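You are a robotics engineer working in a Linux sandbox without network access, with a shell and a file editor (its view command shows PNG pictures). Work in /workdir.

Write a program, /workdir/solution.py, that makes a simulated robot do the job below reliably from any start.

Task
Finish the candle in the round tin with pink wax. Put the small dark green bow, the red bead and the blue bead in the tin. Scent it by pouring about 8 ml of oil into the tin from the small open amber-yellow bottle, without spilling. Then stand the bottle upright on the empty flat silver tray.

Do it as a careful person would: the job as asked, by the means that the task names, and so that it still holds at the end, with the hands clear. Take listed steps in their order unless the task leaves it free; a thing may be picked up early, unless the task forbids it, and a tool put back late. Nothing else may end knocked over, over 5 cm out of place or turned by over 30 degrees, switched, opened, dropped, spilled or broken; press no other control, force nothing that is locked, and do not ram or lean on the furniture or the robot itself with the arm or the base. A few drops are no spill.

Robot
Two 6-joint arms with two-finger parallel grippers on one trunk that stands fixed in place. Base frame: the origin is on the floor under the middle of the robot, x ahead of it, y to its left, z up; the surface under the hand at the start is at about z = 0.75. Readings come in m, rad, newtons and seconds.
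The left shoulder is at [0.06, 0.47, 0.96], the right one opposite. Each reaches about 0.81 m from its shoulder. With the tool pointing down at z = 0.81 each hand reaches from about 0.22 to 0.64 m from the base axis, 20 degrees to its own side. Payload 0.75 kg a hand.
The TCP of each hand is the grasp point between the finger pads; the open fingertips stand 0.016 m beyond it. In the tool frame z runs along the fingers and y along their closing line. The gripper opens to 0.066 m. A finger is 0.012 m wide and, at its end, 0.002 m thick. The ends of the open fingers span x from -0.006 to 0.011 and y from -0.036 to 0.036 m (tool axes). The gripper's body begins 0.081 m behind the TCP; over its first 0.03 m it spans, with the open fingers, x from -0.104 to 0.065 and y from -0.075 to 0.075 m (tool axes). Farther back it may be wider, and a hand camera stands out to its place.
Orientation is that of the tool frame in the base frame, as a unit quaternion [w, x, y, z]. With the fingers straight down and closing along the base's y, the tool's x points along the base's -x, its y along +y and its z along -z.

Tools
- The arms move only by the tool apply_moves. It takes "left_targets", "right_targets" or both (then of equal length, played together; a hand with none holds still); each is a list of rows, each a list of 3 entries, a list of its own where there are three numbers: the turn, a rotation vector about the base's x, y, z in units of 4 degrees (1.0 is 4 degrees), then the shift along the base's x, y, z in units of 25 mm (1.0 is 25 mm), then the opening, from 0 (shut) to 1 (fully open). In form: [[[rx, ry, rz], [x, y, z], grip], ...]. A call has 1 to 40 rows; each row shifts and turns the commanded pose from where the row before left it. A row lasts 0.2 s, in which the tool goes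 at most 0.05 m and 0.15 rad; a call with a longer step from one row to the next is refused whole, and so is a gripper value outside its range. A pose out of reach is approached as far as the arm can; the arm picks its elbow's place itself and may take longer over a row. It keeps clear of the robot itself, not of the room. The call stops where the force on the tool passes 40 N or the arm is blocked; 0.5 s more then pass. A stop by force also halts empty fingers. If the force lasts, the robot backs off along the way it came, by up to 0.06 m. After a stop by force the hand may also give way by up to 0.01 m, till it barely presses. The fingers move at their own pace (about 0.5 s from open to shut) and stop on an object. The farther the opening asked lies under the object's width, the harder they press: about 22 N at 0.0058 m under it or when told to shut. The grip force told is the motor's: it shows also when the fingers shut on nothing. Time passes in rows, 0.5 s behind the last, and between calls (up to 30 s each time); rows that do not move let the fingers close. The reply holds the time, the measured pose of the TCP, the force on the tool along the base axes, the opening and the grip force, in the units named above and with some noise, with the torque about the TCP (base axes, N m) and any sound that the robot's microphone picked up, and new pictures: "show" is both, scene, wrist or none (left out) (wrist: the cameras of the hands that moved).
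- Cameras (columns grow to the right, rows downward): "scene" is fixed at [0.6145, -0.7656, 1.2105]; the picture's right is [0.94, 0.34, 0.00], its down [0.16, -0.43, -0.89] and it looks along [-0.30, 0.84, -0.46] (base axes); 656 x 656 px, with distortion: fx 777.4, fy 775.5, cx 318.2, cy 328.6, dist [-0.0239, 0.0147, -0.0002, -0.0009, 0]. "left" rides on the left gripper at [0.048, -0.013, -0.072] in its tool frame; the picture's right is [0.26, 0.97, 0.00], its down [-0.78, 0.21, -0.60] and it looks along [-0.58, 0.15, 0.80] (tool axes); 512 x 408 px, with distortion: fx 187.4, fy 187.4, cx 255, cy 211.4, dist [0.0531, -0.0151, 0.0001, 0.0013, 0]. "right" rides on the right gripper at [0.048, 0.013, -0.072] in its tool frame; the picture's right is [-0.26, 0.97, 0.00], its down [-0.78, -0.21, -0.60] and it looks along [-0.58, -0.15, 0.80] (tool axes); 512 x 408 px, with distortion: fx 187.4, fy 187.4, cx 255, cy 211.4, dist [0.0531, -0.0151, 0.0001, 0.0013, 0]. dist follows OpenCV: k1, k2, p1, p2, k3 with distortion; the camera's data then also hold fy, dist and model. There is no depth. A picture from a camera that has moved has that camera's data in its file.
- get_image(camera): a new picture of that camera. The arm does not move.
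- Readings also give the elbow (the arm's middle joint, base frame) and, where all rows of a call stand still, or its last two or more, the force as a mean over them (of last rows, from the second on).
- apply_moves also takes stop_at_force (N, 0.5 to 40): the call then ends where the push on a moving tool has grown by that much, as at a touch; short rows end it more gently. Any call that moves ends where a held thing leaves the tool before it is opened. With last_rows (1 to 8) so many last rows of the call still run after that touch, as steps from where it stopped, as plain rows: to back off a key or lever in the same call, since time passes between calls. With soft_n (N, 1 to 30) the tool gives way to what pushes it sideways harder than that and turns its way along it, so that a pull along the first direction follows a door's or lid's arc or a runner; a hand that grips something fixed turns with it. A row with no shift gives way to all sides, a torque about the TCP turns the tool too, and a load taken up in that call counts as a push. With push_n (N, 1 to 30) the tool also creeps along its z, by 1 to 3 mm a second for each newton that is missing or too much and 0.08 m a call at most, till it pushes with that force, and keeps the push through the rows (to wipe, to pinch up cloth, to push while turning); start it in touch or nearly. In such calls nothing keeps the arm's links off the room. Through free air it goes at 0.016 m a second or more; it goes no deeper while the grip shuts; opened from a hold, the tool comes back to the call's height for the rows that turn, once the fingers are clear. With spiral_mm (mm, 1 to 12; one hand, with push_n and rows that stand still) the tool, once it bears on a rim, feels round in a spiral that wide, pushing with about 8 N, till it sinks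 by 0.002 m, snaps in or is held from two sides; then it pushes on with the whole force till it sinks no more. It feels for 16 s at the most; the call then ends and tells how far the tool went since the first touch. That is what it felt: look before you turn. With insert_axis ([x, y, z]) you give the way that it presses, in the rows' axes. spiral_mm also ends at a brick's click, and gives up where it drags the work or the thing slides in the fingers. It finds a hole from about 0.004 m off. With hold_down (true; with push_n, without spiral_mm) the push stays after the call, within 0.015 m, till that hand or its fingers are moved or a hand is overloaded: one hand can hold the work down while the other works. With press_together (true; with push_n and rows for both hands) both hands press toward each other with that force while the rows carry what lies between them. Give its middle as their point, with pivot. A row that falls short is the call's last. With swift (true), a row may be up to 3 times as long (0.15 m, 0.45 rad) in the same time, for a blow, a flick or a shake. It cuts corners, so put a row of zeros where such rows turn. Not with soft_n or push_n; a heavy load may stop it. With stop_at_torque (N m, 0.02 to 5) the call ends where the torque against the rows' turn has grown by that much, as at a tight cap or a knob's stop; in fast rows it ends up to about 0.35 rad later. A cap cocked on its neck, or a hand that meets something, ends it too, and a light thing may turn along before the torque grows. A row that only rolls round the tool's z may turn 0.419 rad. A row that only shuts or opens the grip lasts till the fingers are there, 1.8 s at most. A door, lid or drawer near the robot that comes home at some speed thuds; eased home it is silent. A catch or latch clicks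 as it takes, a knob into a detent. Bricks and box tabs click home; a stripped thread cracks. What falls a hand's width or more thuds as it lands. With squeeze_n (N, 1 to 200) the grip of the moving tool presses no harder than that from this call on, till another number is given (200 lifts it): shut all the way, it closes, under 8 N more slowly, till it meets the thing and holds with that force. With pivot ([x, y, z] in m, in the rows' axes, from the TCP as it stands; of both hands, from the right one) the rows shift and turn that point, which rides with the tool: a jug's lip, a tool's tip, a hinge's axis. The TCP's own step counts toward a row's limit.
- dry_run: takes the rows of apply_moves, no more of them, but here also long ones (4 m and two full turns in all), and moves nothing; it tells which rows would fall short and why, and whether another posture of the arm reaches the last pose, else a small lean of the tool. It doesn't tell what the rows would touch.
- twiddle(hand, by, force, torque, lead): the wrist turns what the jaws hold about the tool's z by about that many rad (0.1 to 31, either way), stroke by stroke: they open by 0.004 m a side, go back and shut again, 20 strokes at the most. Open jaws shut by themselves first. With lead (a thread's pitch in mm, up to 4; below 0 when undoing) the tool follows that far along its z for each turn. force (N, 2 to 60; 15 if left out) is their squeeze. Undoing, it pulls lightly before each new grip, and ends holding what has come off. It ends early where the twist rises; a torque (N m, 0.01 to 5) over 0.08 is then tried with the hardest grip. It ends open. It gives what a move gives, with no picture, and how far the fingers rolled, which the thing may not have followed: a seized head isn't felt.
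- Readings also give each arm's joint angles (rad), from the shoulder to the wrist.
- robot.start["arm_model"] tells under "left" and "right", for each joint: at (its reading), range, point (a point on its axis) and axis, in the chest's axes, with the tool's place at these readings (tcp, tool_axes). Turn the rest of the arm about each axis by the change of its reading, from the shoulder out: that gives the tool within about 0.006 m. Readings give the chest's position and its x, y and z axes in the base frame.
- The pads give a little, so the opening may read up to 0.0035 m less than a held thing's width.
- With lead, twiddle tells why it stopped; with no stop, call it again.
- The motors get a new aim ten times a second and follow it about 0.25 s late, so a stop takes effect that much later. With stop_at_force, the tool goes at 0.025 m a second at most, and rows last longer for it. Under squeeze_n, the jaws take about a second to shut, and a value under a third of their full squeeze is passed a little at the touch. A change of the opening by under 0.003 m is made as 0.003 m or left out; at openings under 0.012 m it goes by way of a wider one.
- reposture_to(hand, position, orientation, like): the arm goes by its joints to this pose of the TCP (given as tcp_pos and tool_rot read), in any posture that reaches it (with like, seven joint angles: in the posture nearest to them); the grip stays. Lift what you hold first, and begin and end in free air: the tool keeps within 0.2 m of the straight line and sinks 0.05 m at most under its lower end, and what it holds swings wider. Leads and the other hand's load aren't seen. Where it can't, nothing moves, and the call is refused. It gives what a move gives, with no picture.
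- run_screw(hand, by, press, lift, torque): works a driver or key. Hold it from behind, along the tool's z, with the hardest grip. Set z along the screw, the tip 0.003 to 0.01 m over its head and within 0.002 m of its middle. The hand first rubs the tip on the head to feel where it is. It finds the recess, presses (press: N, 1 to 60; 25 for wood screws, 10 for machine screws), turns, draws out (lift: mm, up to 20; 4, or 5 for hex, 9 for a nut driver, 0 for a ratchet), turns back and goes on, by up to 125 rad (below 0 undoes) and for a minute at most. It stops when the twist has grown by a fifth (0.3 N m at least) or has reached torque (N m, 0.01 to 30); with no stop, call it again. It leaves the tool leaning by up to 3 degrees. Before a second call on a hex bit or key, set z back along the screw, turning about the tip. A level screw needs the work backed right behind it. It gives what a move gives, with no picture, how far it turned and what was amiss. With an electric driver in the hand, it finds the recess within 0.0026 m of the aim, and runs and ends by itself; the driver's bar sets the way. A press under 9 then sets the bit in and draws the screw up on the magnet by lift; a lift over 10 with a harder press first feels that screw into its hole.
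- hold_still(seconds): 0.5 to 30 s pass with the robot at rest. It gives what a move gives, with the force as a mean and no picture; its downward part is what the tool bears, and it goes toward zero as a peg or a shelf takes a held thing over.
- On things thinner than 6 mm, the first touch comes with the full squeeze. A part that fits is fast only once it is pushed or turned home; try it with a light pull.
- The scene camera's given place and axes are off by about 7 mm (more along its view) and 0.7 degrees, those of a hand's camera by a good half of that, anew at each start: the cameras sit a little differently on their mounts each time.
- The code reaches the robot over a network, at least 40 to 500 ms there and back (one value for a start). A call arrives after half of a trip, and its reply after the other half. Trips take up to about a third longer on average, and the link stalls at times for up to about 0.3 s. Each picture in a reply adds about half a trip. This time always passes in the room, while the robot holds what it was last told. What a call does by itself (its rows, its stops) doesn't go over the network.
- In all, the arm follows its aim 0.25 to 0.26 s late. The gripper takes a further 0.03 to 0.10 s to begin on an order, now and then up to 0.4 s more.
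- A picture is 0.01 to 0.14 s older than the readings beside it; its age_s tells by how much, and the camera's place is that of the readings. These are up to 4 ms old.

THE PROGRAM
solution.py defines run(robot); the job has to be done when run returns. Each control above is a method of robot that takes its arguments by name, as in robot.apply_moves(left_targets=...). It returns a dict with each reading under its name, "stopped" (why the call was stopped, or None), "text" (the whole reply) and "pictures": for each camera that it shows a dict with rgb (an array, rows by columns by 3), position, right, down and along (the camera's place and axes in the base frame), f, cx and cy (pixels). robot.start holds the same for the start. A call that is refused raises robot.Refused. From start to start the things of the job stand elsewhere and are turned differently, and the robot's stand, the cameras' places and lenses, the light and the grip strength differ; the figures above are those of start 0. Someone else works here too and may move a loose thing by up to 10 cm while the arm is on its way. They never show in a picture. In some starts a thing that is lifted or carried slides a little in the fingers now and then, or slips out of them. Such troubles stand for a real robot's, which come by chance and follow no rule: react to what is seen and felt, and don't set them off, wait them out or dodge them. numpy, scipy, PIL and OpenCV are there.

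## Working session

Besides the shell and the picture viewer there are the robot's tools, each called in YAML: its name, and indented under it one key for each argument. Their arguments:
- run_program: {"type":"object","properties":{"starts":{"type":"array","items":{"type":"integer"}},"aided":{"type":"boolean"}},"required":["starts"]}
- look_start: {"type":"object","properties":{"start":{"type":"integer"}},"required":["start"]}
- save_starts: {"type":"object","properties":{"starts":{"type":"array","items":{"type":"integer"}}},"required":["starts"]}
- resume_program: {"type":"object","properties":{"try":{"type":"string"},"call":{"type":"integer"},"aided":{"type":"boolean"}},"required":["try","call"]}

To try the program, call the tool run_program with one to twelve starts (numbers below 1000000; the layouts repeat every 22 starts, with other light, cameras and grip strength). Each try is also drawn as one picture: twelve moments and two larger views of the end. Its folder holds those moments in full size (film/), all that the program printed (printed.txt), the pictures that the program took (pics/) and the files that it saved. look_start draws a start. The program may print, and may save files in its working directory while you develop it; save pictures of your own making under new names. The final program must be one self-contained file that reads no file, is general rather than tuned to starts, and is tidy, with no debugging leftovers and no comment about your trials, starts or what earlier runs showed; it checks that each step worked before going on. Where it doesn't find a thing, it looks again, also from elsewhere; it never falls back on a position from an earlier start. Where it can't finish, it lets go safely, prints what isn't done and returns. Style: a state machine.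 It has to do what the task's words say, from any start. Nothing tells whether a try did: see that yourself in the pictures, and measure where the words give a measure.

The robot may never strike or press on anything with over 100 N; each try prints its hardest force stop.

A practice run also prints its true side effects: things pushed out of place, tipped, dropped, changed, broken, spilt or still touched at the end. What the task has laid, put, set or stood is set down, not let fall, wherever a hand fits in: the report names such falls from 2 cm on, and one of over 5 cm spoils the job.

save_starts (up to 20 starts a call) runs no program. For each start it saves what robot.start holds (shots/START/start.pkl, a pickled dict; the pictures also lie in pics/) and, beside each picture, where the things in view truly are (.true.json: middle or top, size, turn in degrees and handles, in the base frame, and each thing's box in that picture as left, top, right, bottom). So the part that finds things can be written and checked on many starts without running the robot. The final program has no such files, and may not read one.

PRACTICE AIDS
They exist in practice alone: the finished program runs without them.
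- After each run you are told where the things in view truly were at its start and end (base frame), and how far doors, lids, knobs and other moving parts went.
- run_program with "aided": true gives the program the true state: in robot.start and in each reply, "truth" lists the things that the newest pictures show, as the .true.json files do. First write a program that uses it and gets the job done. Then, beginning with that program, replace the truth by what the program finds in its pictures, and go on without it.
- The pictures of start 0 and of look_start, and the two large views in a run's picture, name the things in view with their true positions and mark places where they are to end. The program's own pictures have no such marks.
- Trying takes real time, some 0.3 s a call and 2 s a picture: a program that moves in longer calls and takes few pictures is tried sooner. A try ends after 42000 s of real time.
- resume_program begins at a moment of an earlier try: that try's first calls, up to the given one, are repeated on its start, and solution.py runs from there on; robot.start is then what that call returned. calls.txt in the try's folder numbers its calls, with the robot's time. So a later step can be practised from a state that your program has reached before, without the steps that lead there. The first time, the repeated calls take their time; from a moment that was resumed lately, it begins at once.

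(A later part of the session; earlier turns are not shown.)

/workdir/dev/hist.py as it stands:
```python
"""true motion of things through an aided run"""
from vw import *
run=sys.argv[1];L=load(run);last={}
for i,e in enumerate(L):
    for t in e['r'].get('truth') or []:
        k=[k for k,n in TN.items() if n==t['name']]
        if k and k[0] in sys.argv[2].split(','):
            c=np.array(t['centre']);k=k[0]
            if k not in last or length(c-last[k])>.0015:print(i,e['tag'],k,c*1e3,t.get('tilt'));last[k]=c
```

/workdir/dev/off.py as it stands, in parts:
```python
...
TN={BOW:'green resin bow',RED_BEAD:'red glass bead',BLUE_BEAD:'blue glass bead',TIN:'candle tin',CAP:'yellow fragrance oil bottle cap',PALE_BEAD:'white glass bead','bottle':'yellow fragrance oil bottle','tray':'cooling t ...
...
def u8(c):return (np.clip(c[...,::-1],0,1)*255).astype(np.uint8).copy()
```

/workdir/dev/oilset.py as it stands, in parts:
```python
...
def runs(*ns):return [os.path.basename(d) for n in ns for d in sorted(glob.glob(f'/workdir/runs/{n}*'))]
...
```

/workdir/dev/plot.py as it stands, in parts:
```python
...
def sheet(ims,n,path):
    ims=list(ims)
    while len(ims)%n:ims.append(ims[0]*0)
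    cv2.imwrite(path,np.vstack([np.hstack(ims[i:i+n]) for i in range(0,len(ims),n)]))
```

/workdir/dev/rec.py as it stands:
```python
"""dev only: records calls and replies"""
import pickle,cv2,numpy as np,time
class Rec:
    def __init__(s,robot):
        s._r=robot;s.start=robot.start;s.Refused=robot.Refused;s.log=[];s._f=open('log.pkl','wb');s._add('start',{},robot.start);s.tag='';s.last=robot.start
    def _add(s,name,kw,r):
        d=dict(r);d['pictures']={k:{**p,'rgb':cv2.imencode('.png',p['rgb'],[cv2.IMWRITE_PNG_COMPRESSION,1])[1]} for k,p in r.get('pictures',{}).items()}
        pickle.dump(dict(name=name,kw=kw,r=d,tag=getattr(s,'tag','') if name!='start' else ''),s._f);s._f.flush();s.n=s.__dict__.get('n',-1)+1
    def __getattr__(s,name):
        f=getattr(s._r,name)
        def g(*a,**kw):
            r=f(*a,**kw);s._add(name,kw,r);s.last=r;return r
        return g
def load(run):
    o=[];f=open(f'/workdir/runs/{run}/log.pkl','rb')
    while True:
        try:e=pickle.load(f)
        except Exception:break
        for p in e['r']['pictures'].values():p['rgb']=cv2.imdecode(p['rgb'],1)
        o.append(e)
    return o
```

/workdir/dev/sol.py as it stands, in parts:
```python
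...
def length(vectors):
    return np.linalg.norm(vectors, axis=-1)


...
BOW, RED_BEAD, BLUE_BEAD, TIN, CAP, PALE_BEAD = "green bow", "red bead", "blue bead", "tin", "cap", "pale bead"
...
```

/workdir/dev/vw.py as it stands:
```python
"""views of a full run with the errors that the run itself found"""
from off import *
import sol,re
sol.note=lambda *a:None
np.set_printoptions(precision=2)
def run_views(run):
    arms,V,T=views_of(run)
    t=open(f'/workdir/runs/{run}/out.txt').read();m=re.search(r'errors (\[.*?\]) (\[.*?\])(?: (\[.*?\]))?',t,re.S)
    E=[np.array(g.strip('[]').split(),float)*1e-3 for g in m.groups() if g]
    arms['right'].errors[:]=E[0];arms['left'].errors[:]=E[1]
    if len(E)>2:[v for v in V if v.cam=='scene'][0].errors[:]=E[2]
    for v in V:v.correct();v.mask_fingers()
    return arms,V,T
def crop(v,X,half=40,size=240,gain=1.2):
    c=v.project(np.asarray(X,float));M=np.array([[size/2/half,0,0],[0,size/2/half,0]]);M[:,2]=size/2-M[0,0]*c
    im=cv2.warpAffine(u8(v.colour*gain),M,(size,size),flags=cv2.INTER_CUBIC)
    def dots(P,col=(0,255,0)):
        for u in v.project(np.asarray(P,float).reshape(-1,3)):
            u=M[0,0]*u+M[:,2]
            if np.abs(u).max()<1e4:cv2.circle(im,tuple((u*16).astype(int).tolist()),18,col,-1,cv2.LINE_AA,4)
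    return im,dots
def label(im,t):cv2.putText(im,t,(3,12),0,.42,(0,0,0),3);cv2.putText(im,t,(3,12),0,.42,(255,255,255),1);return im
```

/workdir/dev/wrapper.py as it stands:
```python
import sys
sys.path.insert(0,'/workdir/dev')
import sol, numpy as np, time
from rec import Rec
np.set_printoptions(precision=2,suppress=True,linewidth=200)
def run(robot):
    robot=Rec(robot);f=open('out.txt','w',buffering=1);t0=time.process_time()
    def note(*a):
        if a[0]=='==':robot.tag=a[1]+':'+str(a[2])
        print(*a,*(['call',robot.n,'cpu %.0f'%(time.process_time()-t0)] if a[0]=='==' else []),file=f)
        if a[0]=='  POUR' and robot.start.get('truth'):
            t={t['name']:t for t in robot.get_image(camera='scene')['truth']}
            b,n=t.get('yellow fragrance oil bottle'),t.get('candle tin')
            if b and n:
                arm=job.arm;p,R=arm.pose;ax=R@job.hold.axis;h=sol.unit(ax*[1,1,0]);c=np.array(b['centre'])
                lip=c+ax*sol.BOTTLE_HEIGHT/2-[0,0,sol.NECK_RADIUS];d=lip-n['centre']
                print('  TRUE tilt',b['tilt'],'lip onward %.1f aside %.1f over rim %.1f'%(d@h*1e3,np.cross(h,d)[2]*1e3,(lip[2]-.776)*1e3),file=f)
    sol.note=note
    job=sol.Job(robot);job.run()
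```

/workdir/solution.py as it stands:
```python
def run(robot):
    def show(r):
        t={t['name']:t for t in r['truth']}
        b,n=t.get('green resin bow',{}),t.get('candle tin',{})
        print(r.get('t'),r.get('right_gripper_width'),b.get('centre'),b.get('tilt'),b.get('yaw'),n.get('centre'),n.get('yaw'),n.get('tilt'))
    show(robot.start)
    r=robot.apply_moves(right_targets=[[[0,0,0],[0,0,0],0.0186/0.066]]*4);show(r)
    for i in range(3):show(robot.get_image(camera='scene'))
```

resume_program:
  try: "015_start53"
  call: 98
  aided: true

```text
start 53: the program ran to its end; ended at 216 s after 4 calls; force stops 0; side effects: none; picture: runs/016_start53/film.png
truly, at the start (base frame, m): green resin bow middle [0.346, -0.145, 0.752], turned -133.0 degrees; candle tin middle [0.435, -0.156, 0.763], turned 81.0 degrees; red glass bead middle [0.417, -0.263, 0.757], turned -67.0 degrees; blue glass bead middle [0.543, -0.155, 0.757], turned 23.0 degrees; yellow fragrance oil bottle middle [0.416, -0.076, 0.783], turned 57.0 degrees; cooling tray middle [0.468, 0.117, 0.756], turned 152.0 degrees; yellow fragrance oil bottle cap middle [0.36, -0.09, 0.757], turned -90.0 degrees; hot plate dial middle [0.625, -0.021, 0.778], turned to 0.0 degrees (shut 0.0, open 243.0); steel stirring spoon middle [0.678, 0.011, 0.858], turned 28.0 degrees; white glass bead middle [0.48, -0.31, 0.757], turned -90.0 degrees; steel melting pot middle [0.669, 0.029, 0.85], turned -97.0 degrees; hot plate middle [0.71, 0.016, 0.785], turned -91.0 degrees; blue socket button middle [0.676, 0.242, 0.781], slid to -0.0 (shut 0.0, open 0.003); hot plate plug middle [0.712, 0.22, 0.791], turned -95.0 degrees
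truly, at the end (base frame, m): green resin bow middle [0.489, -0.051, 0.752], turned -74.0 degrees; candle tin middle [0.435, -0.156, 0.763], turned 81.0 degrees; red glass bead middle [0.417, -0.263, 0.757], turned -67.0 degrees; blue glass bead middle [0.543, -0.155, 0.757], turned 23.0 degrees; yellow fragrance oil bottle middle [0.416, -0.076, 0.783], turned 57.0 degrees; cooling tray middle [0.468, 0.117, 0.756], turned 152.0 degrees; yellow fragrance oil bottle cap middle [0.36, -0.09, 0.757], turned -90.0 degrees; white glass bead middle [0.48, -0.31, 0.757], turned -90.0 degrees; hot plate dial middle [0.625, -0.021, 0.778], turned to 0.0 degrees (shut 0.0, open 243.0); steel stirring spoon middle [0.678, 0.011, 0.858], turned 28.0 degrees; hot plate middle [0.71, 0.016, 0.785], turned -91.0 degrees; tweezers leaf middle [0.655, -0.4, 0.755], turned to -0.0 degrees (shut 6.0, open 0.0); steel melting pot middle [0.669, 0.029, 0.85], turned -97.0 degrees; steel tweezers middle [0.668, -0.408, 0.754], turned 1.0 degrees; silicone heart mould middle [0.806, -0.204, 0.766], turned -86.0 degrees; glue gun plug middle [0.613, 0.482, 0.757], turned -70.0 degrees
truly, parts that move: hot plate dial turns from 0 (shut) to 243 (open) degrees: 0 at the start, 0 to 0 on the way, 0 at the end; blue socket button slides from 0 (shut) to 3 (open) mm: -0 at the start, -0 to -0 on the way, -0 at the end; tweezers leaf turns from 6 (shut) to 0 (open) degrees: -0 at the start, -0 to -0 on the way, -0 at the end
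212.2 0.0116 [0.438, -0.155, 0.77] 20 -179.0 [0.435, -0.156, 0.763] 81.0 0
214.2 0.0186 [0.489, -0.051, 0.752] 0 -74.0 [0.435, -0.156, 0.763] 81.0 0
None None [0.489, -0.051, 0.752] 0 -74.0 [0.435, -0.156, 0.763] 81.0 0
None None [0.489, -0.051, 0.752] 0 -74.0 [0.435, -0.156, 0.763] 81.0 0
None None [0.489, -0.051, 0.752] 0 -74.0 [0.435, -0.156, 0.763] 81.0 0
```

```bash
cd /workdir; ls runs/016_start53 runs/016_start53/film; cat runs/016_start53/calls.txt | tail -6
```

```text
runs/016_start53:
calls.txt
film
film.png
pics
printed.txt
solution.py

runs/016_start53/film:
00_0s.png
01_18s.png
02_34s.png
03_55s.png
04_78s.png
05_99s.png
06_111s.png
07_132s.png
08_166s.png
09_197s.png
10_214s.png
11_216s.png
97 211.0 s apply_moves
98 212.2 s apply_moves
99 214.2 s apply_moves
100 214.5 s get_image
101 214.9 s get_image
102 215.3 s get_image
```

View /workdir/runs/016_start53/film.png

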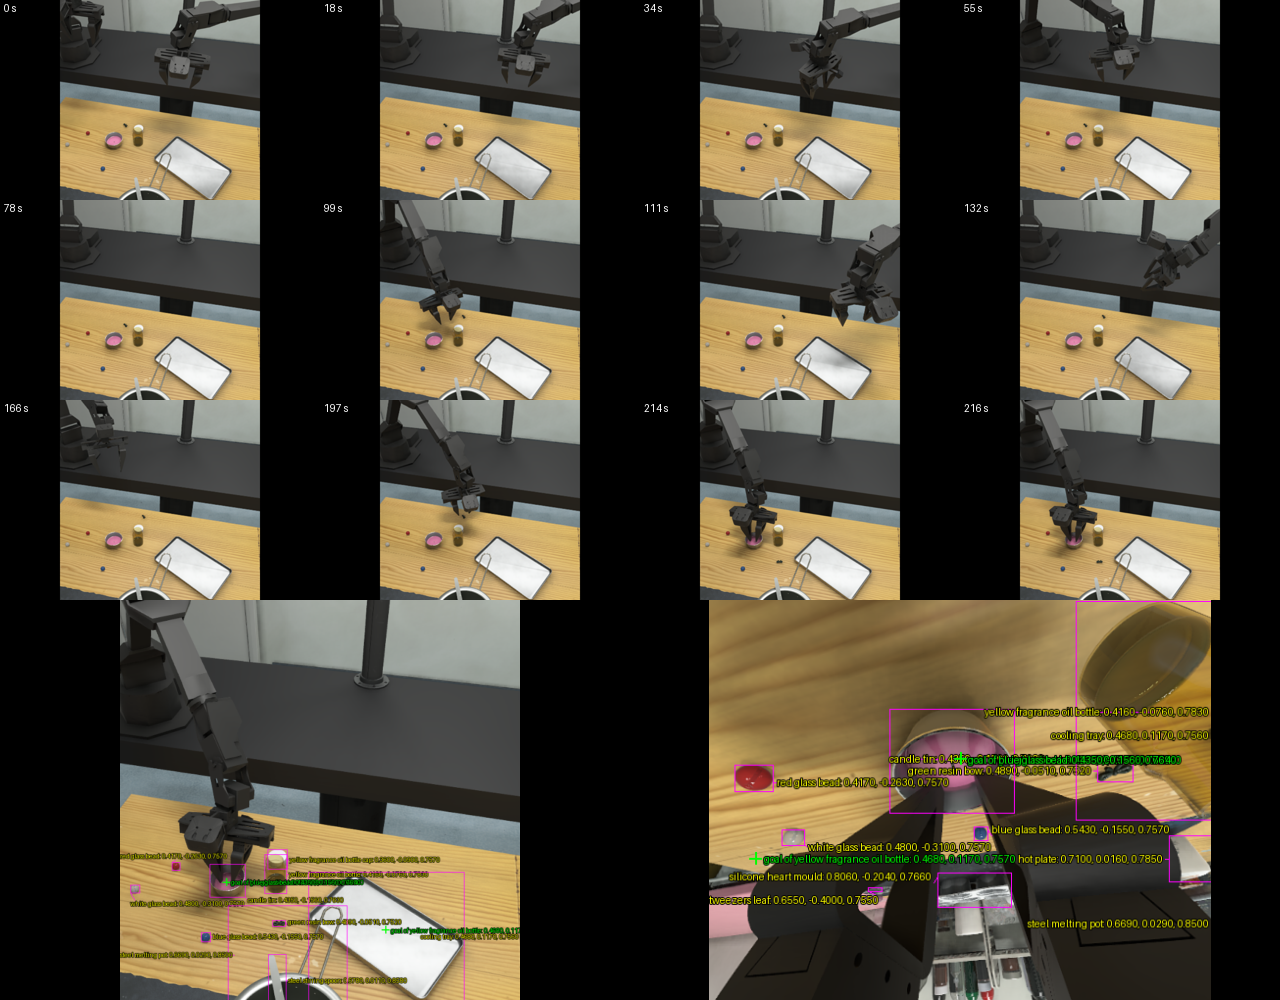

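```bash
cd /workdir/dev; cp wrapper.py ../solution.py; cat > rel.py <<'E'
from oilset import *
import pickle
np.set_printoptions(precision=0)
def lite(run):
    o=[];f=open(f'/workdir/runs/{run}/log.pkl','rb')
    while True:
        try:e=pickle.load(f)
        except Exception:break
        e['r']['pictures']={};o.append(e)
    return o
if __name__=='__main__':
  rows=[]
  for run in runs(*sys.argv[1:]):
    L=lite(run);pv=None
    for i,e in enumerate(L):
        if not e['tag'].startswith('drop') or e['name']!='apply_moves':continue
        n=e['tag'].split(':')[1];s='right' if 'right_targets' in e['kw'] else 'left'
        T=lambda e:{t['name']:t for t in e['r']['truth']}
        if pv and pv['tag']==e['tag'] and pv['kw'][s+'_targets'][-1][2]==0 and e['kw'][s+'_targets'][-1][2]>0:
            a,b,c=T(pv),T(e),T(L[i+2])
            if TN[n] in a and TN[n] in b:
                t=np.array(a['candle tin']['centre'])*[1,1,0];p,q=(np.array(x[TN[n]]['centre'])-t for x in(a,b));t2=np.array(c['candle tin']['centre'])*[1,1,0]
                rows.append((n,length(p[:2]),f"{run[4:]:8} {n[:3]} r{length(p[:2])*1e3:3.0f} z{p[2]*1e3:.0f} t{a[TN[n]]['tilt']:3} -> r{length(q[:2])*1e3:3.0f} z{q[2]*1e3:.0f} t{b[TN[n]]['tilt']:3} d{length((q-p)[:2])*1e3:3.0f} tin{length(t2-t)*1e3:2.0f}"))
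        pv=e
  R=[r[2] for r in sorted(rows,key=lambda r:(r[0]!=BOW,r[1]))];h=(len(R)+1)//2
  for a,b in zip(R[:h],R[h:]+['']):print(a,' | ',b)
E
python3 rel.py 012 013 015
```

```text
start53  gre r  1 z775 t 10 -> r 12 z758 t168 d 11 tin 0  |  start52  red r  6 z778 t 73 -> r 10 z762 t 94 d  4 tin 2
start59  gre r  3 z772 t 11 -> r  5 z760 t 43 d  6 tin 0  |  start59  red r  7 z777 t 20 -> r 12 z761 t 33 d  6 tin 0
start52  gre r  3 z771 t 19 -> r  9 z761 t 32 d  6 tin 0  |  start47  blu r  8 z776 t 16 -> r 15 z761 t 70 d  7 tin 0
start53  gre r  3 z770 t 20 -> r118 z752 t  0 d116 tin 0  |  start50  red r  8 z780 t  1 -> r 13 z761 t 32 d  5 tin 2
start58  gre r  3 z772 t  9 -> r  4 z762 t 34 d  1 tin 0  |  start56  red r  8 z779 t 21 -> r 14 z761 t 36 d  6 tin 1
start57  gre r  4 z773 t 20 -> r  8 z758 t 13 d  5 tin 0  |  start51  blu r  8 z777 t 27 -> r  9 z761 t 46 d  2 tin 0
start44  gre r  4 z767 t 19 -> r  6 z762 t 34 d  2 tin 0  |  start58  red r  8 z776 t  1 -> r 14 z761 t 74 d  6 tin 0
start54  gre r  4 z771 t  0 -> r  5 z761 t 40 d  1 tin 0  |  start48  blu r  9 z779 t 30 -> r 16 z761 t 31 d  6 tin 0
start47  gre r  5 z769 t  3 -> r 11 z760 t 21 d  6 tin 0  |  start44  blu r  9 z775 t 22 -> r 11 z760 t 38 d  4 tin 1
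start50  gre r  6 z775 t  1 -> r  7 z761 t 35 d  3 tin 0  |  start51  red r 10 z779 t 30 -> r 13 z762 t 53 d  4 tin 0
start56  gre r  6 z774 t  9 -> r  9 z760 t 29 d  3 tin 0  |  start56  blu r 10 z775 t 19 -> r  4 z768 t 48 d  9 tin 0
start48  gre r  7 z769 t 20 -> r  9 z760 t 41 d  2 tin 2  |  start48  red r 10 z778 t 30 -> r 13 z762 t105 d  4 tin 1
start55  gre r  9 z772 t 40 -> r 13 z756 t  0 d 19 tin 1  |  start58  blu r 11 z778 t 13 -> r 14 z761 t 81 d  5 tin 4
start46  gre r  9 z773 t 39 -> r 10 z760 t 33 d  2 tin 0  |  start44  red r 11 z773 t 13 -> r 13 z761 t 33 d  2 tin 1
start51  gre r 11 z776 t 40 -> r 14 z762 t 32 d  3 tin 0  |  start49  blu r 11 z776 t 19 -> r 12 z761 t 32 d  5 tin 0
start49  gre r 11 z775 t 30 -> r 13 z763 t 44 d  2 tin 0  |  start55  red r 11 z775 t 39 -> r 11 z761 t 43 d  1 tin 2
start45  gre r 13 z769 t 20 -> r 12 z759 t 15 d  1 tin 1  |  start47  red r 12 z775 t  9 -> r  9 z761 t 34 d  3 tin 0
start53  blu r  2 z777 t 14 -> r 14 z761 t142 d 12 tin 0  |  start46  blu r 13 z776 t 29 -> r 14 z761 t 38 d  5 tin 2
start54  red r  2 z775 t 12 -> r 11 z761 t 38 d  9 tin 0  |  start46  red r 13 z778 t 48 -> r 14 z761 t 34 d  2 tin 4
start57  blu r  3 z775 t 33 -> r  6 z765 t 73 d  5 tin 0  |  start45  red r 13 z773 t 10 -> r 12 z761 t 29 d  2 tin 0
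start54  blu r  4 z778 t 70 -> r 10 z761 t118 d  7 tin 0  |  start49  red r 13 z776 t 10 -> r 14 z761 t 35 d  2 tin 0
start59  blu r  4 z778 t 11 -> r  9 z765 t 74 d  8 tin 0  |  start52  blu r 14 z777 t 12 -> r 13 z761 t114 d  7 tin 0
start55  blu r  5 z779 t 39 -> r 14 z766 t 31 d  9 tin 1  |  start50  blu r 14 z777 t 32 -> r 14 z761 t 38 d  3 tin 0
start57  red r  5 z772 t 21 -> r 11 z761 t129 d  6 tin 0  |  start45  blu r 16 z771 t 24 -> r 15 z761 t 38 d  1 tin 1
start53  red r  5 z778 t 23 -> r 12 z762 t 35 d  7 tin 0  |  
```

```bash
cd /workdir/dev; sed -n '/== approach bottle/,/== regrip/p' ../runs/015_start54/out.txt | grep -v scene | cut -c1-120| head -40;  sed -n '/== approach bottle/,/== regrip/p' ../runs/015_start55/out.txt | grep -v "scene\|travel\| left \[" | cut -c1-120 | head -44; python3 hist.py 015_start55 bottle | head -24; python3 - <<'E'
from vw import *
ims=[]
for run,n in (('015_start54',3),('015_start55',6)):
    arms,V,T=run_views(run);L=load(run);k=0
    for v in V:
        if v.arm and .024<v.width<.04 and v.tag.endswith('bottle') and L[v.i-1]['name']=='apply_moves' and k<n:
            k+=1;t={t['name']:t for t in v.truth or []}.get(TN['bottle'],{})
            ims.append(label(u8(v.colour*1.2),f'{run} {v.i} {v.width} {t.get("centre")} {t.get("tilt")}'))
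sheet(ims,3,'/workdir/viz/a.png')
E
```

```text
== approach bottle left call 170 cpu 24
  travel 44 [ -0.39   7.74 -13.41] [-1.18  0.73  1.64  1.16  1.05 -2.18] top 1.004
  see bottle left [453.54 102.08] moved [4.31 1.94] 0.69
== grasp bottle left call 172 cpu 24
  reach [-0.29 -0.69 -0.35]
  fit [-1.94  0.87  1.75] 0.51
  reach [ 0.    0.98 -0.36]
  fit [-0.25 -0.45 -0.7 ] 0.48
  reach [0.25 1.43 0.33]
  closed 0.0339
  hold [ 4.48  0.75 -7.61] [-0.23  0.3 ] 0.14 0.0286
  hold [  3.87   1.18 -10.79] [-10.87  -0.07] 0.18 0.0286
TROUBLE the bottle is not seen in the hand
== recover bottle left call 180 cpu 25
== deliver bottle left call 182 cpu 25
== pour bottle left call 183 cpu 25
  hold [ 6.4   0.52 -7.37] [ 0.3  -0.09] 0.15 0.0286
  hold [  3.55   0.8  -11.23] [-10.62  -0.42] 0.2 0.0286
TROUBLE the bottle is not seen in the hand
== recover bottle left call 185 cpu 25
== deliver bottle left call 187 cpu 25
== pour bottle left call 188 cpu 25
  hold [ 5.35  0.39 -7.75] [0.03 0.31] 0.15 0.0286
  hold [  7.08   0.47 -10.21] [-10.54   0.19] 0.2 0.0286
TROUBLE the bottle is not seen in the hand
== recover bottle left call 190 cpu 26
== deliver bottle left call 192 cpu 26
== pour bottle left call 193 cpu 26
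  hold [ 5.96  0.39 -8.51] [0.35 0.03] 0.15 0.0286
  hold [  6.87   0.49 -11.09] [-10.15   0.09] 0.21 0.0286
TROUBLE the bottle is not seen in the hand
== recover bottle left call 195 cpu 26
== deliver bottle left call 197 cpu 26
== pour bottle left call 198 cpu 27
  hold [ 5.53  0.31 -9.06] [1.32 0.26] 0.12 0.0286
  hold [  6.44   0.9  -11.33] [-5.63 -0.91] 0.19 0.0286
TROUBLE the bottle is not seen in the hand
== recover bottle left call 200 cpu 27
== deliver bottle left call 202 cpu 27
== pour bottle left call 203 cpu 27
== approach bottle left call 115 cpu 16
== grasp bottle left call 117 cpu 16
  reach [-1.56  0.21 -0.48]
  fit [-1.93 -1.27  0.97] 0.59
  reach [ 2.23 -1.36  2.52]
  fit [-1.31 -0.36  0.49] 0.56
  reach [0.22 0.09 1.47]
  closed 0.0328
  hold [ 4.56  0.49 -0.78] [-0.71 -0.41] 0.44 0.0328
== deliver bottle left call 135 cpu 17
== pour bottle left call 136 cpu 17
  hold [ 4.64  0.34 -0.8 ] [-1.05 -0.41] 0.45 0.0328
  OIL 10.75 0.9 expected
TROUBLE the left arm stopped: stopped in row 8 (left hand): the held thing left the tool; the commanded pose is now the 
== recover bottle left call 140 cpu 17
== survey bottle left call 144 cpu 17
  pot [0.71 0.12 0.88] 170.0 0.9094591
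== choose bottle right call 180 cpu 23
  worth right [0.19 0.76 -inf]
== approach bottle left call 181 cpu 23
== grasp bottle left call 183 cpu 23
  reach [0.03 0.28 0.1 ]
  fit [-2.93 -0.23 -0.23] 0.43
  reach [-0.91 -0.34  0.73]
  fit [-1.36 -0.9   0.98] 0.42
  reach [ 0.45  0.56 -0.25]
  closed 0.0328
  hold [1.71 0.61 0.49] [-0.38  0.54] 0.45 0.0335
== deliver bottle left call 195 cpu 24
== pour bottle left call 196 cpu 24
  hold [  2.44   1.08 -17.24] [-2.77  0.75] 0.2 0.033
  hold [  1.98   0.79 -17.58] [-4.65  0.36] 0.38 0.033
  hold [  1.13  -0.46 -16.7 ] [-4.9   0.06] 0.44 0.033
  reach [ 0.6  -0.47  2.82]
  half [ 1.96 -4.48 16.46] miss [ 4.88 -4.01]
  POUR [88.25 87.82  0.  ] from 10.75 keep 6.75 lip [  4.89  -3.49 105.78]
  TRUE tilt 89 lip onward -6.4 aside 3.0 over rim 81.8
  back [ 2.53 -2.37 10.85]
== pour bottle left call 208 cpu 25
  hold [  1.82   0.02 -16.68] [-4.11 -0.12] 0.44 0.033
  OIL 5.03 0.61 expected
== regrip bottle left call 211 cpu 25
== approach bottle left call 219 cpu 26
== grasp bottle left call 221 cpu 26
0  bottle [461. 138. 783.] 0
134 grasp:bottle bottle [460. 140. 825.] 1
137 pour:bottle bottle [459. 141. 826.] 1
140 pour:bottle bottle [528.  81. 783.] 0
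194 grasp:bottle bottle [527.  82. 821.] 0
196 deliver:bottle bottle [526.  82. 806.] 3
197 pour:bottle bottle [595.  10. 816.] 4
199 pour:bottle bottle [579.  -2. 821.] 1
203 pour:bottle bottle [581.  -4. 830.] 1
204 pour:bottle bottle [604.   0. 861.] 73
205 pour:bottle bottle [607.  -5. 870.] 88
208 pour:bottle bottle [584.  -6. 839.] 0
212 regrip:bottle bottle [500.  11. 833.] 1
213 regrip:bottle bottle [498.   9. 798.] 1
214 regrip:bottle bottle [495.  12. 790.] 1
215 regrip:bottle bottle [497.  11. 791.] 1
216 regrip:bottle bottle [499.   9. 784.] 1
235 grasp:bottle bottle [499.   6. 785.] 1
236 grasp:bottle bottle [498.   7. 828.] 0
239 pour:bottle bottle [596.  10. 830.] 2
243 pour:bottle bottle [593.  15. 819.] 1
244 pour:bottle bottle [594.  13. 827.] 1
245 pour:bottle bottle [601.  18. 833.] 74
246 pour:bottle bottle [604.  17. 841.] 87
```

View /workdir/viz/a.png

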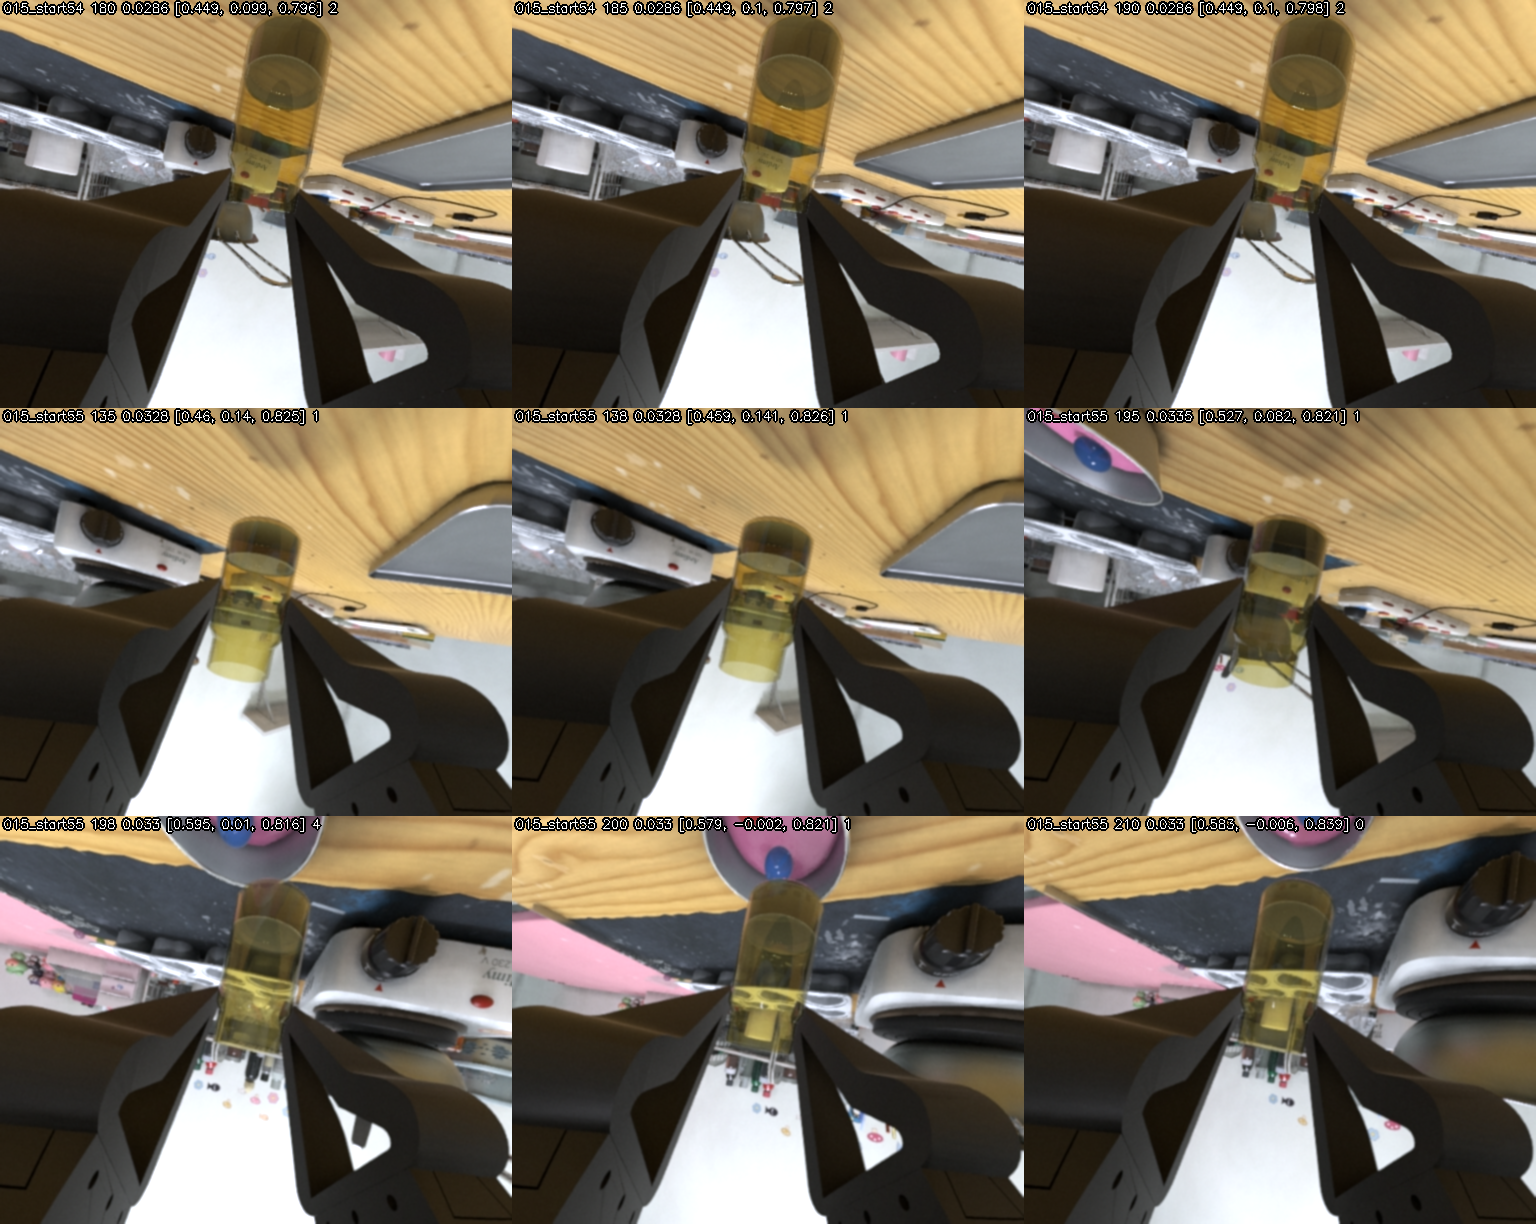

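```bash
cd /workdir; wc -l src/*.py; cat src/a_head.py src/b_arm.py src/c_view.py
```

```text
   65 src/a_head.py
  153 src/b_arm.py
  123 src/c_view.py
  102 src/d_blobs.py
   46 src/e_calib.py
  160 src/f_large.py
  113 src/g_room.py
  102 src/h_oil.py
  104 src/i_plan.py
  462 src/j_job.py
 1430 total
"""Finish a candle: put a bow and two beads in the tin, pour oil in, stand the bottle on the tray.

Lengths are in metres, angles in radians, volumes in millilitres, places in the base frame.
"""
import math
from dataclasses import dataclass

import cv2
import numpy as np
from scipy.optimize import least_squares
from scipy.spatial.transform import Rotation

TABLE = 0.75
UP = np.array([0.0, 0.0, 1.0])


class Trouble(Exception):
    """A step has not worked."""


# ---------------------------------------------------------------------------------------------
# Geometry

def rot(axis, angle):
    """Rotation matrices about x, y or z (0, 1, 2) for an array of angles."""
    angle = np.asarray(angle, float)
    i, j = (axis + 1) % 3, (axis + 2) % 3
    out = np.zeros(angle.shape + (3, 3))
    out[..., axis, axis] = 1
    out[..., i, i] = out[..., j, j] = np.cos(angle)
    out[..., j, i], out[..., i, j] = np.sin(angle), -np.sin(angle)
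    return out


def turn(vector):
    return Rotation.from_rotvec(vector).as_matrix()


def turn_of(matrix):
    return Rotation.from_matrix(matrix).as_rotvec()


def length(vectors):
    return np.linalg.norm(vectors, axis=-1)


def unit(vectors):
    return vectors / (length(vectors)[..., None] + 1e-12)


def level(heading):
    """Level unit vectors with these headings."""
    return rot(2, heading)[..., 0]


def lattice(xs, ys, zs):
    """All points with these coordinates, which are given in millimetres."""
    return np.array([(x, y, z) for x in xs for y in ys for z in zs]) * 1e-3


def tool_axes(heading, lean):
    """The tool with its closing line level and its fingers leaning from straight down to `heading`."""
    return rot(2, heading) @ rot(1, math.pi - np.asarray(lean))


# ---------------------------------------------------------------------------------------------
# Arms

UPPER_ARM, FOREARM, HAND = np.array([0.0596, 0.0, 0.3]), 0.3, 0.1997
JOINT_LOW = np.array([-2.9, -1.5, 0.8, -2.9, 0.22, -2.9])      # clear of stops and singular postures
JOINT_HIGH = np.array([2.9, 1.18, 2.95, 2.9, 2.1, 2.9])
SLACK = np.array([2.5, 18, 9, 5, 5, 7]) * 1e-3                  # how far a joint trails its aim
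FULL_OPENING = 0.066


class Arm:
    """One arm. A posture is six true joint angles; `errors` holds what the readings lack."""

    def __init__(self, robot, side):
        self.robot, self.side = robot, side
        self.mirror = 1 if side == "right" else -1
        self.errors = np.zeros(15)      # joint offsets, shift of the shoulder, turn and shift of the camera
        self.mount = np.zeros(3)        # that last shift as the fingertips show it
        self.opening = FULL_OPENING
        self.read(robot.start)
        place, axes = self.pose
        if length(turn_of(axes @ tool_axes(0, 0).T)) < 0.03:
            axes = tool_axes(0, 0)      # it has been told to point straight down and only sags
        self.aim, self.play = self.solve(place, axes), np.zeros(6)

    def joints_in(self, reply):
        m = self.mirror
        return np.array(reply[self.side + "_joint angles"])[[0, 1, 3, 4, 5, 6]] * [m, 1, 1, m, 1, m]

    def read(self, reply):
        self.reading = self.joints_in(reply)
        self.width = reply[self.side + "_gripper_width"]

    @property
    def shoulder(self):
        return np.array([0.06, -0.47 * self.mirror, 0.96]) + self.errors[6:9]

    @property
    def posture(self):
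        return self.reading + self.errors[:6]

    @property
    def pose(self):
        return self.forward(self.posture)

    def links(self, q):
        """Elbow, wrist and tool axes of postures."""
        axes = rot(2, q[..., 0]) @ rot(1, q[..., 1])
        elbow = self.shoulder + axes @ UPPER_ARM
        axes = axes @ rot(1, q[..., 2])
        wrist = elbow + FOREARM * axes[..., 2]
        return elbow, wrist, axes @ rot(2, q[..., 3]) @ rot(1, q[..., 4]) @ rot(2, q[..., 5])

    def forward(self, q):
        _, wrist, axes = self.links(q)
        return wrist + HAND * axes[..., 2], axes

    def solve(self, place, axes):
        """Postures for tool poses, within the joints' ranges or not."""
        x, y, z = np.moveaxis(place - HAND * axes[..., 2] - self.shoulder, -1, 0)
        upper, kink = length(UPPER_ARM), math.atan2(UPPER_ARM[0], UPPER_ARM[2])
        cosine = (x * x + y * y + z * z - upper ** 2 - FOREARM ** 2) / (2 * upper * FOREARM)
        bend = np.arccos(np.clip(cosine, -1, 1))
        waist = np.arctan2(y, x)
        pitch = np.arctan2(np.hypot(x, y), z) - np.arctan2(FOREARM * np.sin(bend), upper + FOREARM * np.cos(bend))
        w = np.swapaxes(rot(2, waist) @ rot(1, pitch + bend), -1, -2) @ axes
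        return np.stack([waist, pitch - kink, bend + kink, np.arctan2(w[..., 1, 2], w[..., 0, 2]),
                         np.arccos(np.clip(w[..., 2, 2], -1, 1)), np.arctan2(w[..., 2, 1], -w[..., 2, 0])], -1)

    def inverse(self, place, axes):
        """Postures for tool poses; NaN where there is none."""
        q = self.solve(place, axes)
        return np.where(((q > JOINT_LOW) & (q < JOINT_HIGH)).all(-1, keepdims=True), q, np.nan)

    def way(self, start, goal):
        """Postures between two: with the tool on a straight line where it can be, else with the joints."""
        places, axes = self.forward(np.array([start, goal]))
        swing = turn_of(axes[1] @ axes[0].T)
        share = np.linspace(0, 1, 3 + int(max(length(places[1] - places[0]) / 0.01, np.abs(goal - start).max() / 0.06)))[1:-1, None]
        between = self.inverse(places[0] + share * (places[1] - places[0]), turn(share * swing) @ axes[0])
        path = np.vstack([start, between, goal])
        return path if np.abs(np.diff(path, axis=0)).max() < 0.25 else np.linspace(start, goal, len(path))

    def posture_at(self, place, axes):
        posture = self.inverse(place, axes)
        if np.isnan(posture).any():
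            raise Trouble(f"the {self.side} arm does not reach there")
        return posture

    def slide(self, place, axes, speed=0.06):
        """Move straight to a pose near by."""
        self.follow(self.way(self.posture, self.posture_at(place, axes)), speed)

    def follow(self, path, speed=0.15, spin=0.45, **options):
        """Move through postures, leading each joint by its slack."""
        steps = np.maximum(length(np.diff(self.forward(path)[0], axis=0)) / speed,
                           np.abs(np.diff(path, axis=0)).sum(1) / 2 / spin)
        steps = np.maximum(steps, np.abs(np.diff(path, axis=0)).max(1) / spin)
        clock = np.r_[0, np.cumsum(steps + 1e-9)]
        times = np.linspace(0, clock[-1], 2 + int(clock[-1] / 0.2))
        postures = np.stack([np.interp(times, clock, joint) for joint in path.T], -1)
        sag, lead, aims = self.aim - self.play - self.posture, self.play, []
        for before, after in zip(postures, postures[1:]):
            lead = np.clip(lead + SLACK * (after - before) / 0.001, -SLACK, SLACK)
            aims.append(after + sag + lead)
        self.send(aims, **options)

    def settle(self, place, axes, within=0.0015, tries=4):
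        """Close in on a pose near by; returns the distance left."""
        for _ in range(tries):
            now, now_axes = self.pose
            goal = self.inverse(place, now_axes if length(turn_of(axes @ now_axes.T)) < 0.02 else axes)
            if length(place - now) < within or np.isnan(goal).any():
                break
            gap = goal - self.posture
            worth = np.abs(gap) > np.array([1, 1, 1.5, 4, 3, 6]) * 1e-3
            self.send([self.aim + np.where(worth, 0.85 * gap + np.sign(gap) * SLACK - self.play, -self.play / 2)])
        return length(place - self.pose[0])

    def roll(self, angle, spin):
        """Turn the last joint alone."""
        self.send(self.aim + np.outer(np.linspace(0, angle, 2 + int(abs(angle) / spin / 0.2))[1:], np.eye(6)[5]))

    def wait(self, seconds):
        self.send([self.aim] * round(seconds / 0.2))

    def grip(self, opening, **options):
        self.opening = opening
        self.send([self.aim] * 4, **options)

    def send(self, aims, **options):
        """Give the motors these aims, a row each."""
        aims = np.vstack([self.aim, aims])
        places, axes = self.forward(aims)
        turns = turn_of(axes[1:] @ np.swapaxes(axes[:-1], 1, 2))
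        rows = []
        for swing, shift in zip(turns, np.diff(places, axis=0)):
            parts = 1 + int(max(length(swing) / 0.145, length(shift) / 0.048))
            rows += [[(np.degrees(swing) / 4 / parts).tolist(), (shift / 0.025 / parts).tolist(),
                      self.opening / FULL_OPENING]] * parts
        before = self.reading
        for first in range(0, len(rows), 40):
            reply = self.robot.apply_moves(**{self.side + "_targets": rows[first:first + 40]}, **options)
            self.read(reply)
            if reply["stopped"]:
                self.aim, self.play = self.reading.copy(), np.zeros(6)
                raise Trouble(f"the {self.side} arm stopped: {reply['stopped']}")
        moved = self.reading - before
        self.play = np.clip(self.play + aims[-1] - self.aim - moved, -SLACK, SLACK)
        self.play = np.where(np.abs(moved) > 0.015, np.sign(aims[-1] - aims[max(-4, -len(aims))]) * SLACK, self.play)
        self.aim = aims[-1]


# ---------------------------------------------------------------------------------------------
# Pictures

WOOD = np.array([0.72, 0.60, 0.37])     # the bench top in balanced colour

# One finger in the tool frame, y counted from its pad: the outline that the hand's camera sees,
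# and the corners of a wedge that holds it.
FINGER_OUTLINE = np.array([[13.8, 17, -14.7], [9, 0, 15.3], [-1, 0, 15.3], [-12.8, 3.4, -14.7]]) * 1e-3
FINGER_WEDGE = np.array([[9, 0, 15.5], [-1, 0, 15.5], [14, 17, -15], [-14, 2, -15], [18, 0, -40], [18, 28, -40],
                         [-25, 2, -40], [-30, 2, -60]]) * 1e-3


def white_balance(rgb):
    """The gains that give the bench top its proper colour."""
    r, g, b = pixels = rgb.reshape(-1, 3)[::7].T + 1.0
    wooden = (r > 1.05 * g) & (r < 1.6 * g) & (g > 1.25 * b) & (r > 60)
    return WOOD / np.median(pixels[:, wooden], axis=1) if wooden.mean() > 0.02 else np.full(3, 1 / 255)


def sample(image, pixels):
    """Picture values at pixel positions of any shape."""
    flat = pixels.reshape(-1, 2).astype(np.float32)
    padded = np.vstack([flat, np.zeros((-len(flat) % 1024, 2), np.float32)]).reshape(-1, 1024, 2)
    values = cv2.remap(image, padded, None, cv2.INTER_LINEAR, borderMode=cv2.BORDER_REPLICATE)
    return values.reshape((-1,) + image.shape[2:])[:len(flat)].reshape(pixels.shape[:-1] + image.shape[2:])


def search(score, start, spread, rounds=8, count=600):
    """The values near `start` with the best score (cross-entropy method), and that score."""
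    random = np.random.default_rng(0)
    middle, spread = np.array(start, float), np.array(spread, float)
    for step in range(rounds):
        trials = middle + spread * random.standard_normal((count, len(middle)))
        scores = score(trials, 1 - step / (rounds - 1))
        best = trials[np.argsort(-scores)[:count // 25]]
        middle, spread = best.mean(0), 0.8 * best.std(0) + 0.25 * spread
    return middle, scores.max()


class View:
    """A picture in balanced colour, with the camera's pose as corrected by `errors`."""

    def __init__(self, picture, gains, errors, arm=None):
        self.colour = cv2.GaussianBlur(picture["rgb"] * gains.astype(np.float32), (0, 0), 0.7)
        self.yellow = ratio(self.colour[..., 1], self.colour[..., 2])
        self.focal = np.array([picture["f"], picture.get("fy", picture["f"])])
        self.reach = 0.0026 * self.focal[0]     # where a pixel gets too wide for a bead
        self.centre = np.array([picture["cx"], picture["cy"]])
        self.lens = np.array(picture.get("dist", np.zeros(5)), float)
        self.told_place = np.array(picture["position"], float)
        self.told_axes = turn(turn_of(np.array([picture["right"], picture["down"], picture["along"]]).T))
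        self.arm, self.errors = arm, errors
        if arm:
            self.reading, self.width = arm.reading, arm.width
            tcp, axes = arm.forward(arm.reading)
            self.told_place = (self.told_place - tcp + errors[6:9]) @ axes
            self.told_axes = axes.T @ self.told_axes
        self.correct()
        self.mask_fingers()

    def correct(self):
        self.tool = self.arm.forward(self.reading + self.errors[:6]) if self.arm else (np.zeros(3), np.eye(3))
        self.place = self.from_tool(self.told_place + self.errors[-3:])
        self.axes = self.tool[1] @ self.told_axes @ turn(self.errors[-6:-3])

    def project(self, points):
        local = (points - self.place) @ self.axes
        flat = local[..., :2] / np.maximum(local[..., 2:], 1e-3)
        square = np.minimum((flat ** 2).sum(-1, keepdims=True), 3.5)
        k1, k2, p1, p2, _ = self.lens
        bent = flat * (1 + k1 * square + k2 * square ** 2 + 2 * (flat @ [[p2], [p1]])) + square * [p2, p1]
        return bent * self.focal + self.centre

    def rays(self, pixels):
        matrix = np.array([[self.focal[0], 0, self.centre[0]], [0, self.focal[1], self.centre[1]], [0, 0, 1]])
        flat = cv2.undistortPoints(np.array(pixels, float).reshape(-1, 1, 2), matrix, self.lens)[:, 0]
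        return unit(np.c_[flat, np.ones(len(flat))] @ self.axes.T).reshape(np.shape(pixels)[:-1] + (3,))

    def at_height(self, pixels, z):
        """Where the pixels' rays come down to the height z."""
        rays = self.rays(pixels)
        return self.place + rays * ((z - self.place[2]) / np.minimum(rays[..., 2], -1e-3))[..., None]

    def from_tool(self, points):
        return self.tool[0] + points @ self.tool[1].T

    def shows(self, points):
        """Which points are in the picture, near enough to tell, and not behind the fingers."""
        return (sample(self.free, self.project(points)) > 0) & (length(points - self.place) < self.reach)

    def across(self, image, line, gap):
        """How much greater `image` is on the right of each piece of a line than on its left; 0 if hidden."""
        pixels = self.project(line)
        middles, steps = (pixels[..., 1:, :] + pixels[..., :-1, :]) / 2, np.diff(pixels, axis=-2)
        right = gap * unit(steps[..., ::-1] * [-1, 1])
        return ((sample(image, middles + right) - sample(image, middles - right)).T * sample(self.free, middles).T).T

    def mask_fingers(self):
        mask = np.ones(self.colour.shape[:2], np.uint8)
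        for side in (1, -1) if self.arm else ():
            wedge = (FINGER_WEDGE + [0, self.width / 2, 0]) * [1, side, 1]
            corners = np.clip(self.project(self.from_tool(wedge)), -2000, 2000)
            corners = np.vstack([corners, self.centre + [[900 * side, 200], [900 * side, 1000]]])
            cv2.fillConvexPoly(mask, cv2.convexHull(corners.astype(np.int32)), 0)
        self.free = cv2.erode(mask, np.ones((5, 5), np.uint8), borderValue=0)


def mount_shift(views):
    """How far a hand's camera sits off its nominal place, from the outline of the open fingers."""
    view = views[0]
    view.free[:] = 1
    light = np.log(0.1 + np.percentile([v.colour[..., 0] for v in views], 75, axis=0)).astype(np.float32)
    edge = np.vstack([np.linspace(a, b, n, endpoint=False) for a, b, n in zip(FINGER_OUTLINE, FINGER_OUTLINE[1:], (10, 4, 10))])
    edge = edge + [0, view.width / 2, 0]
    edges = view.from_tool(np.array([edge, edge[::-1] * [1, -1, 1]]))

    def score(shifts, coarse):
        moved = edges - (shifts @ view.tool[1].T)[:, None, None]
        return np.tanh(view.across(light, moved, 1 + 2 * coarse) / 0.8).mean((1, 2))

    return view.errors[-3:] + search(score, np.zeros(3), np.full(3, 0.005), 10, 1500)[0]
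```

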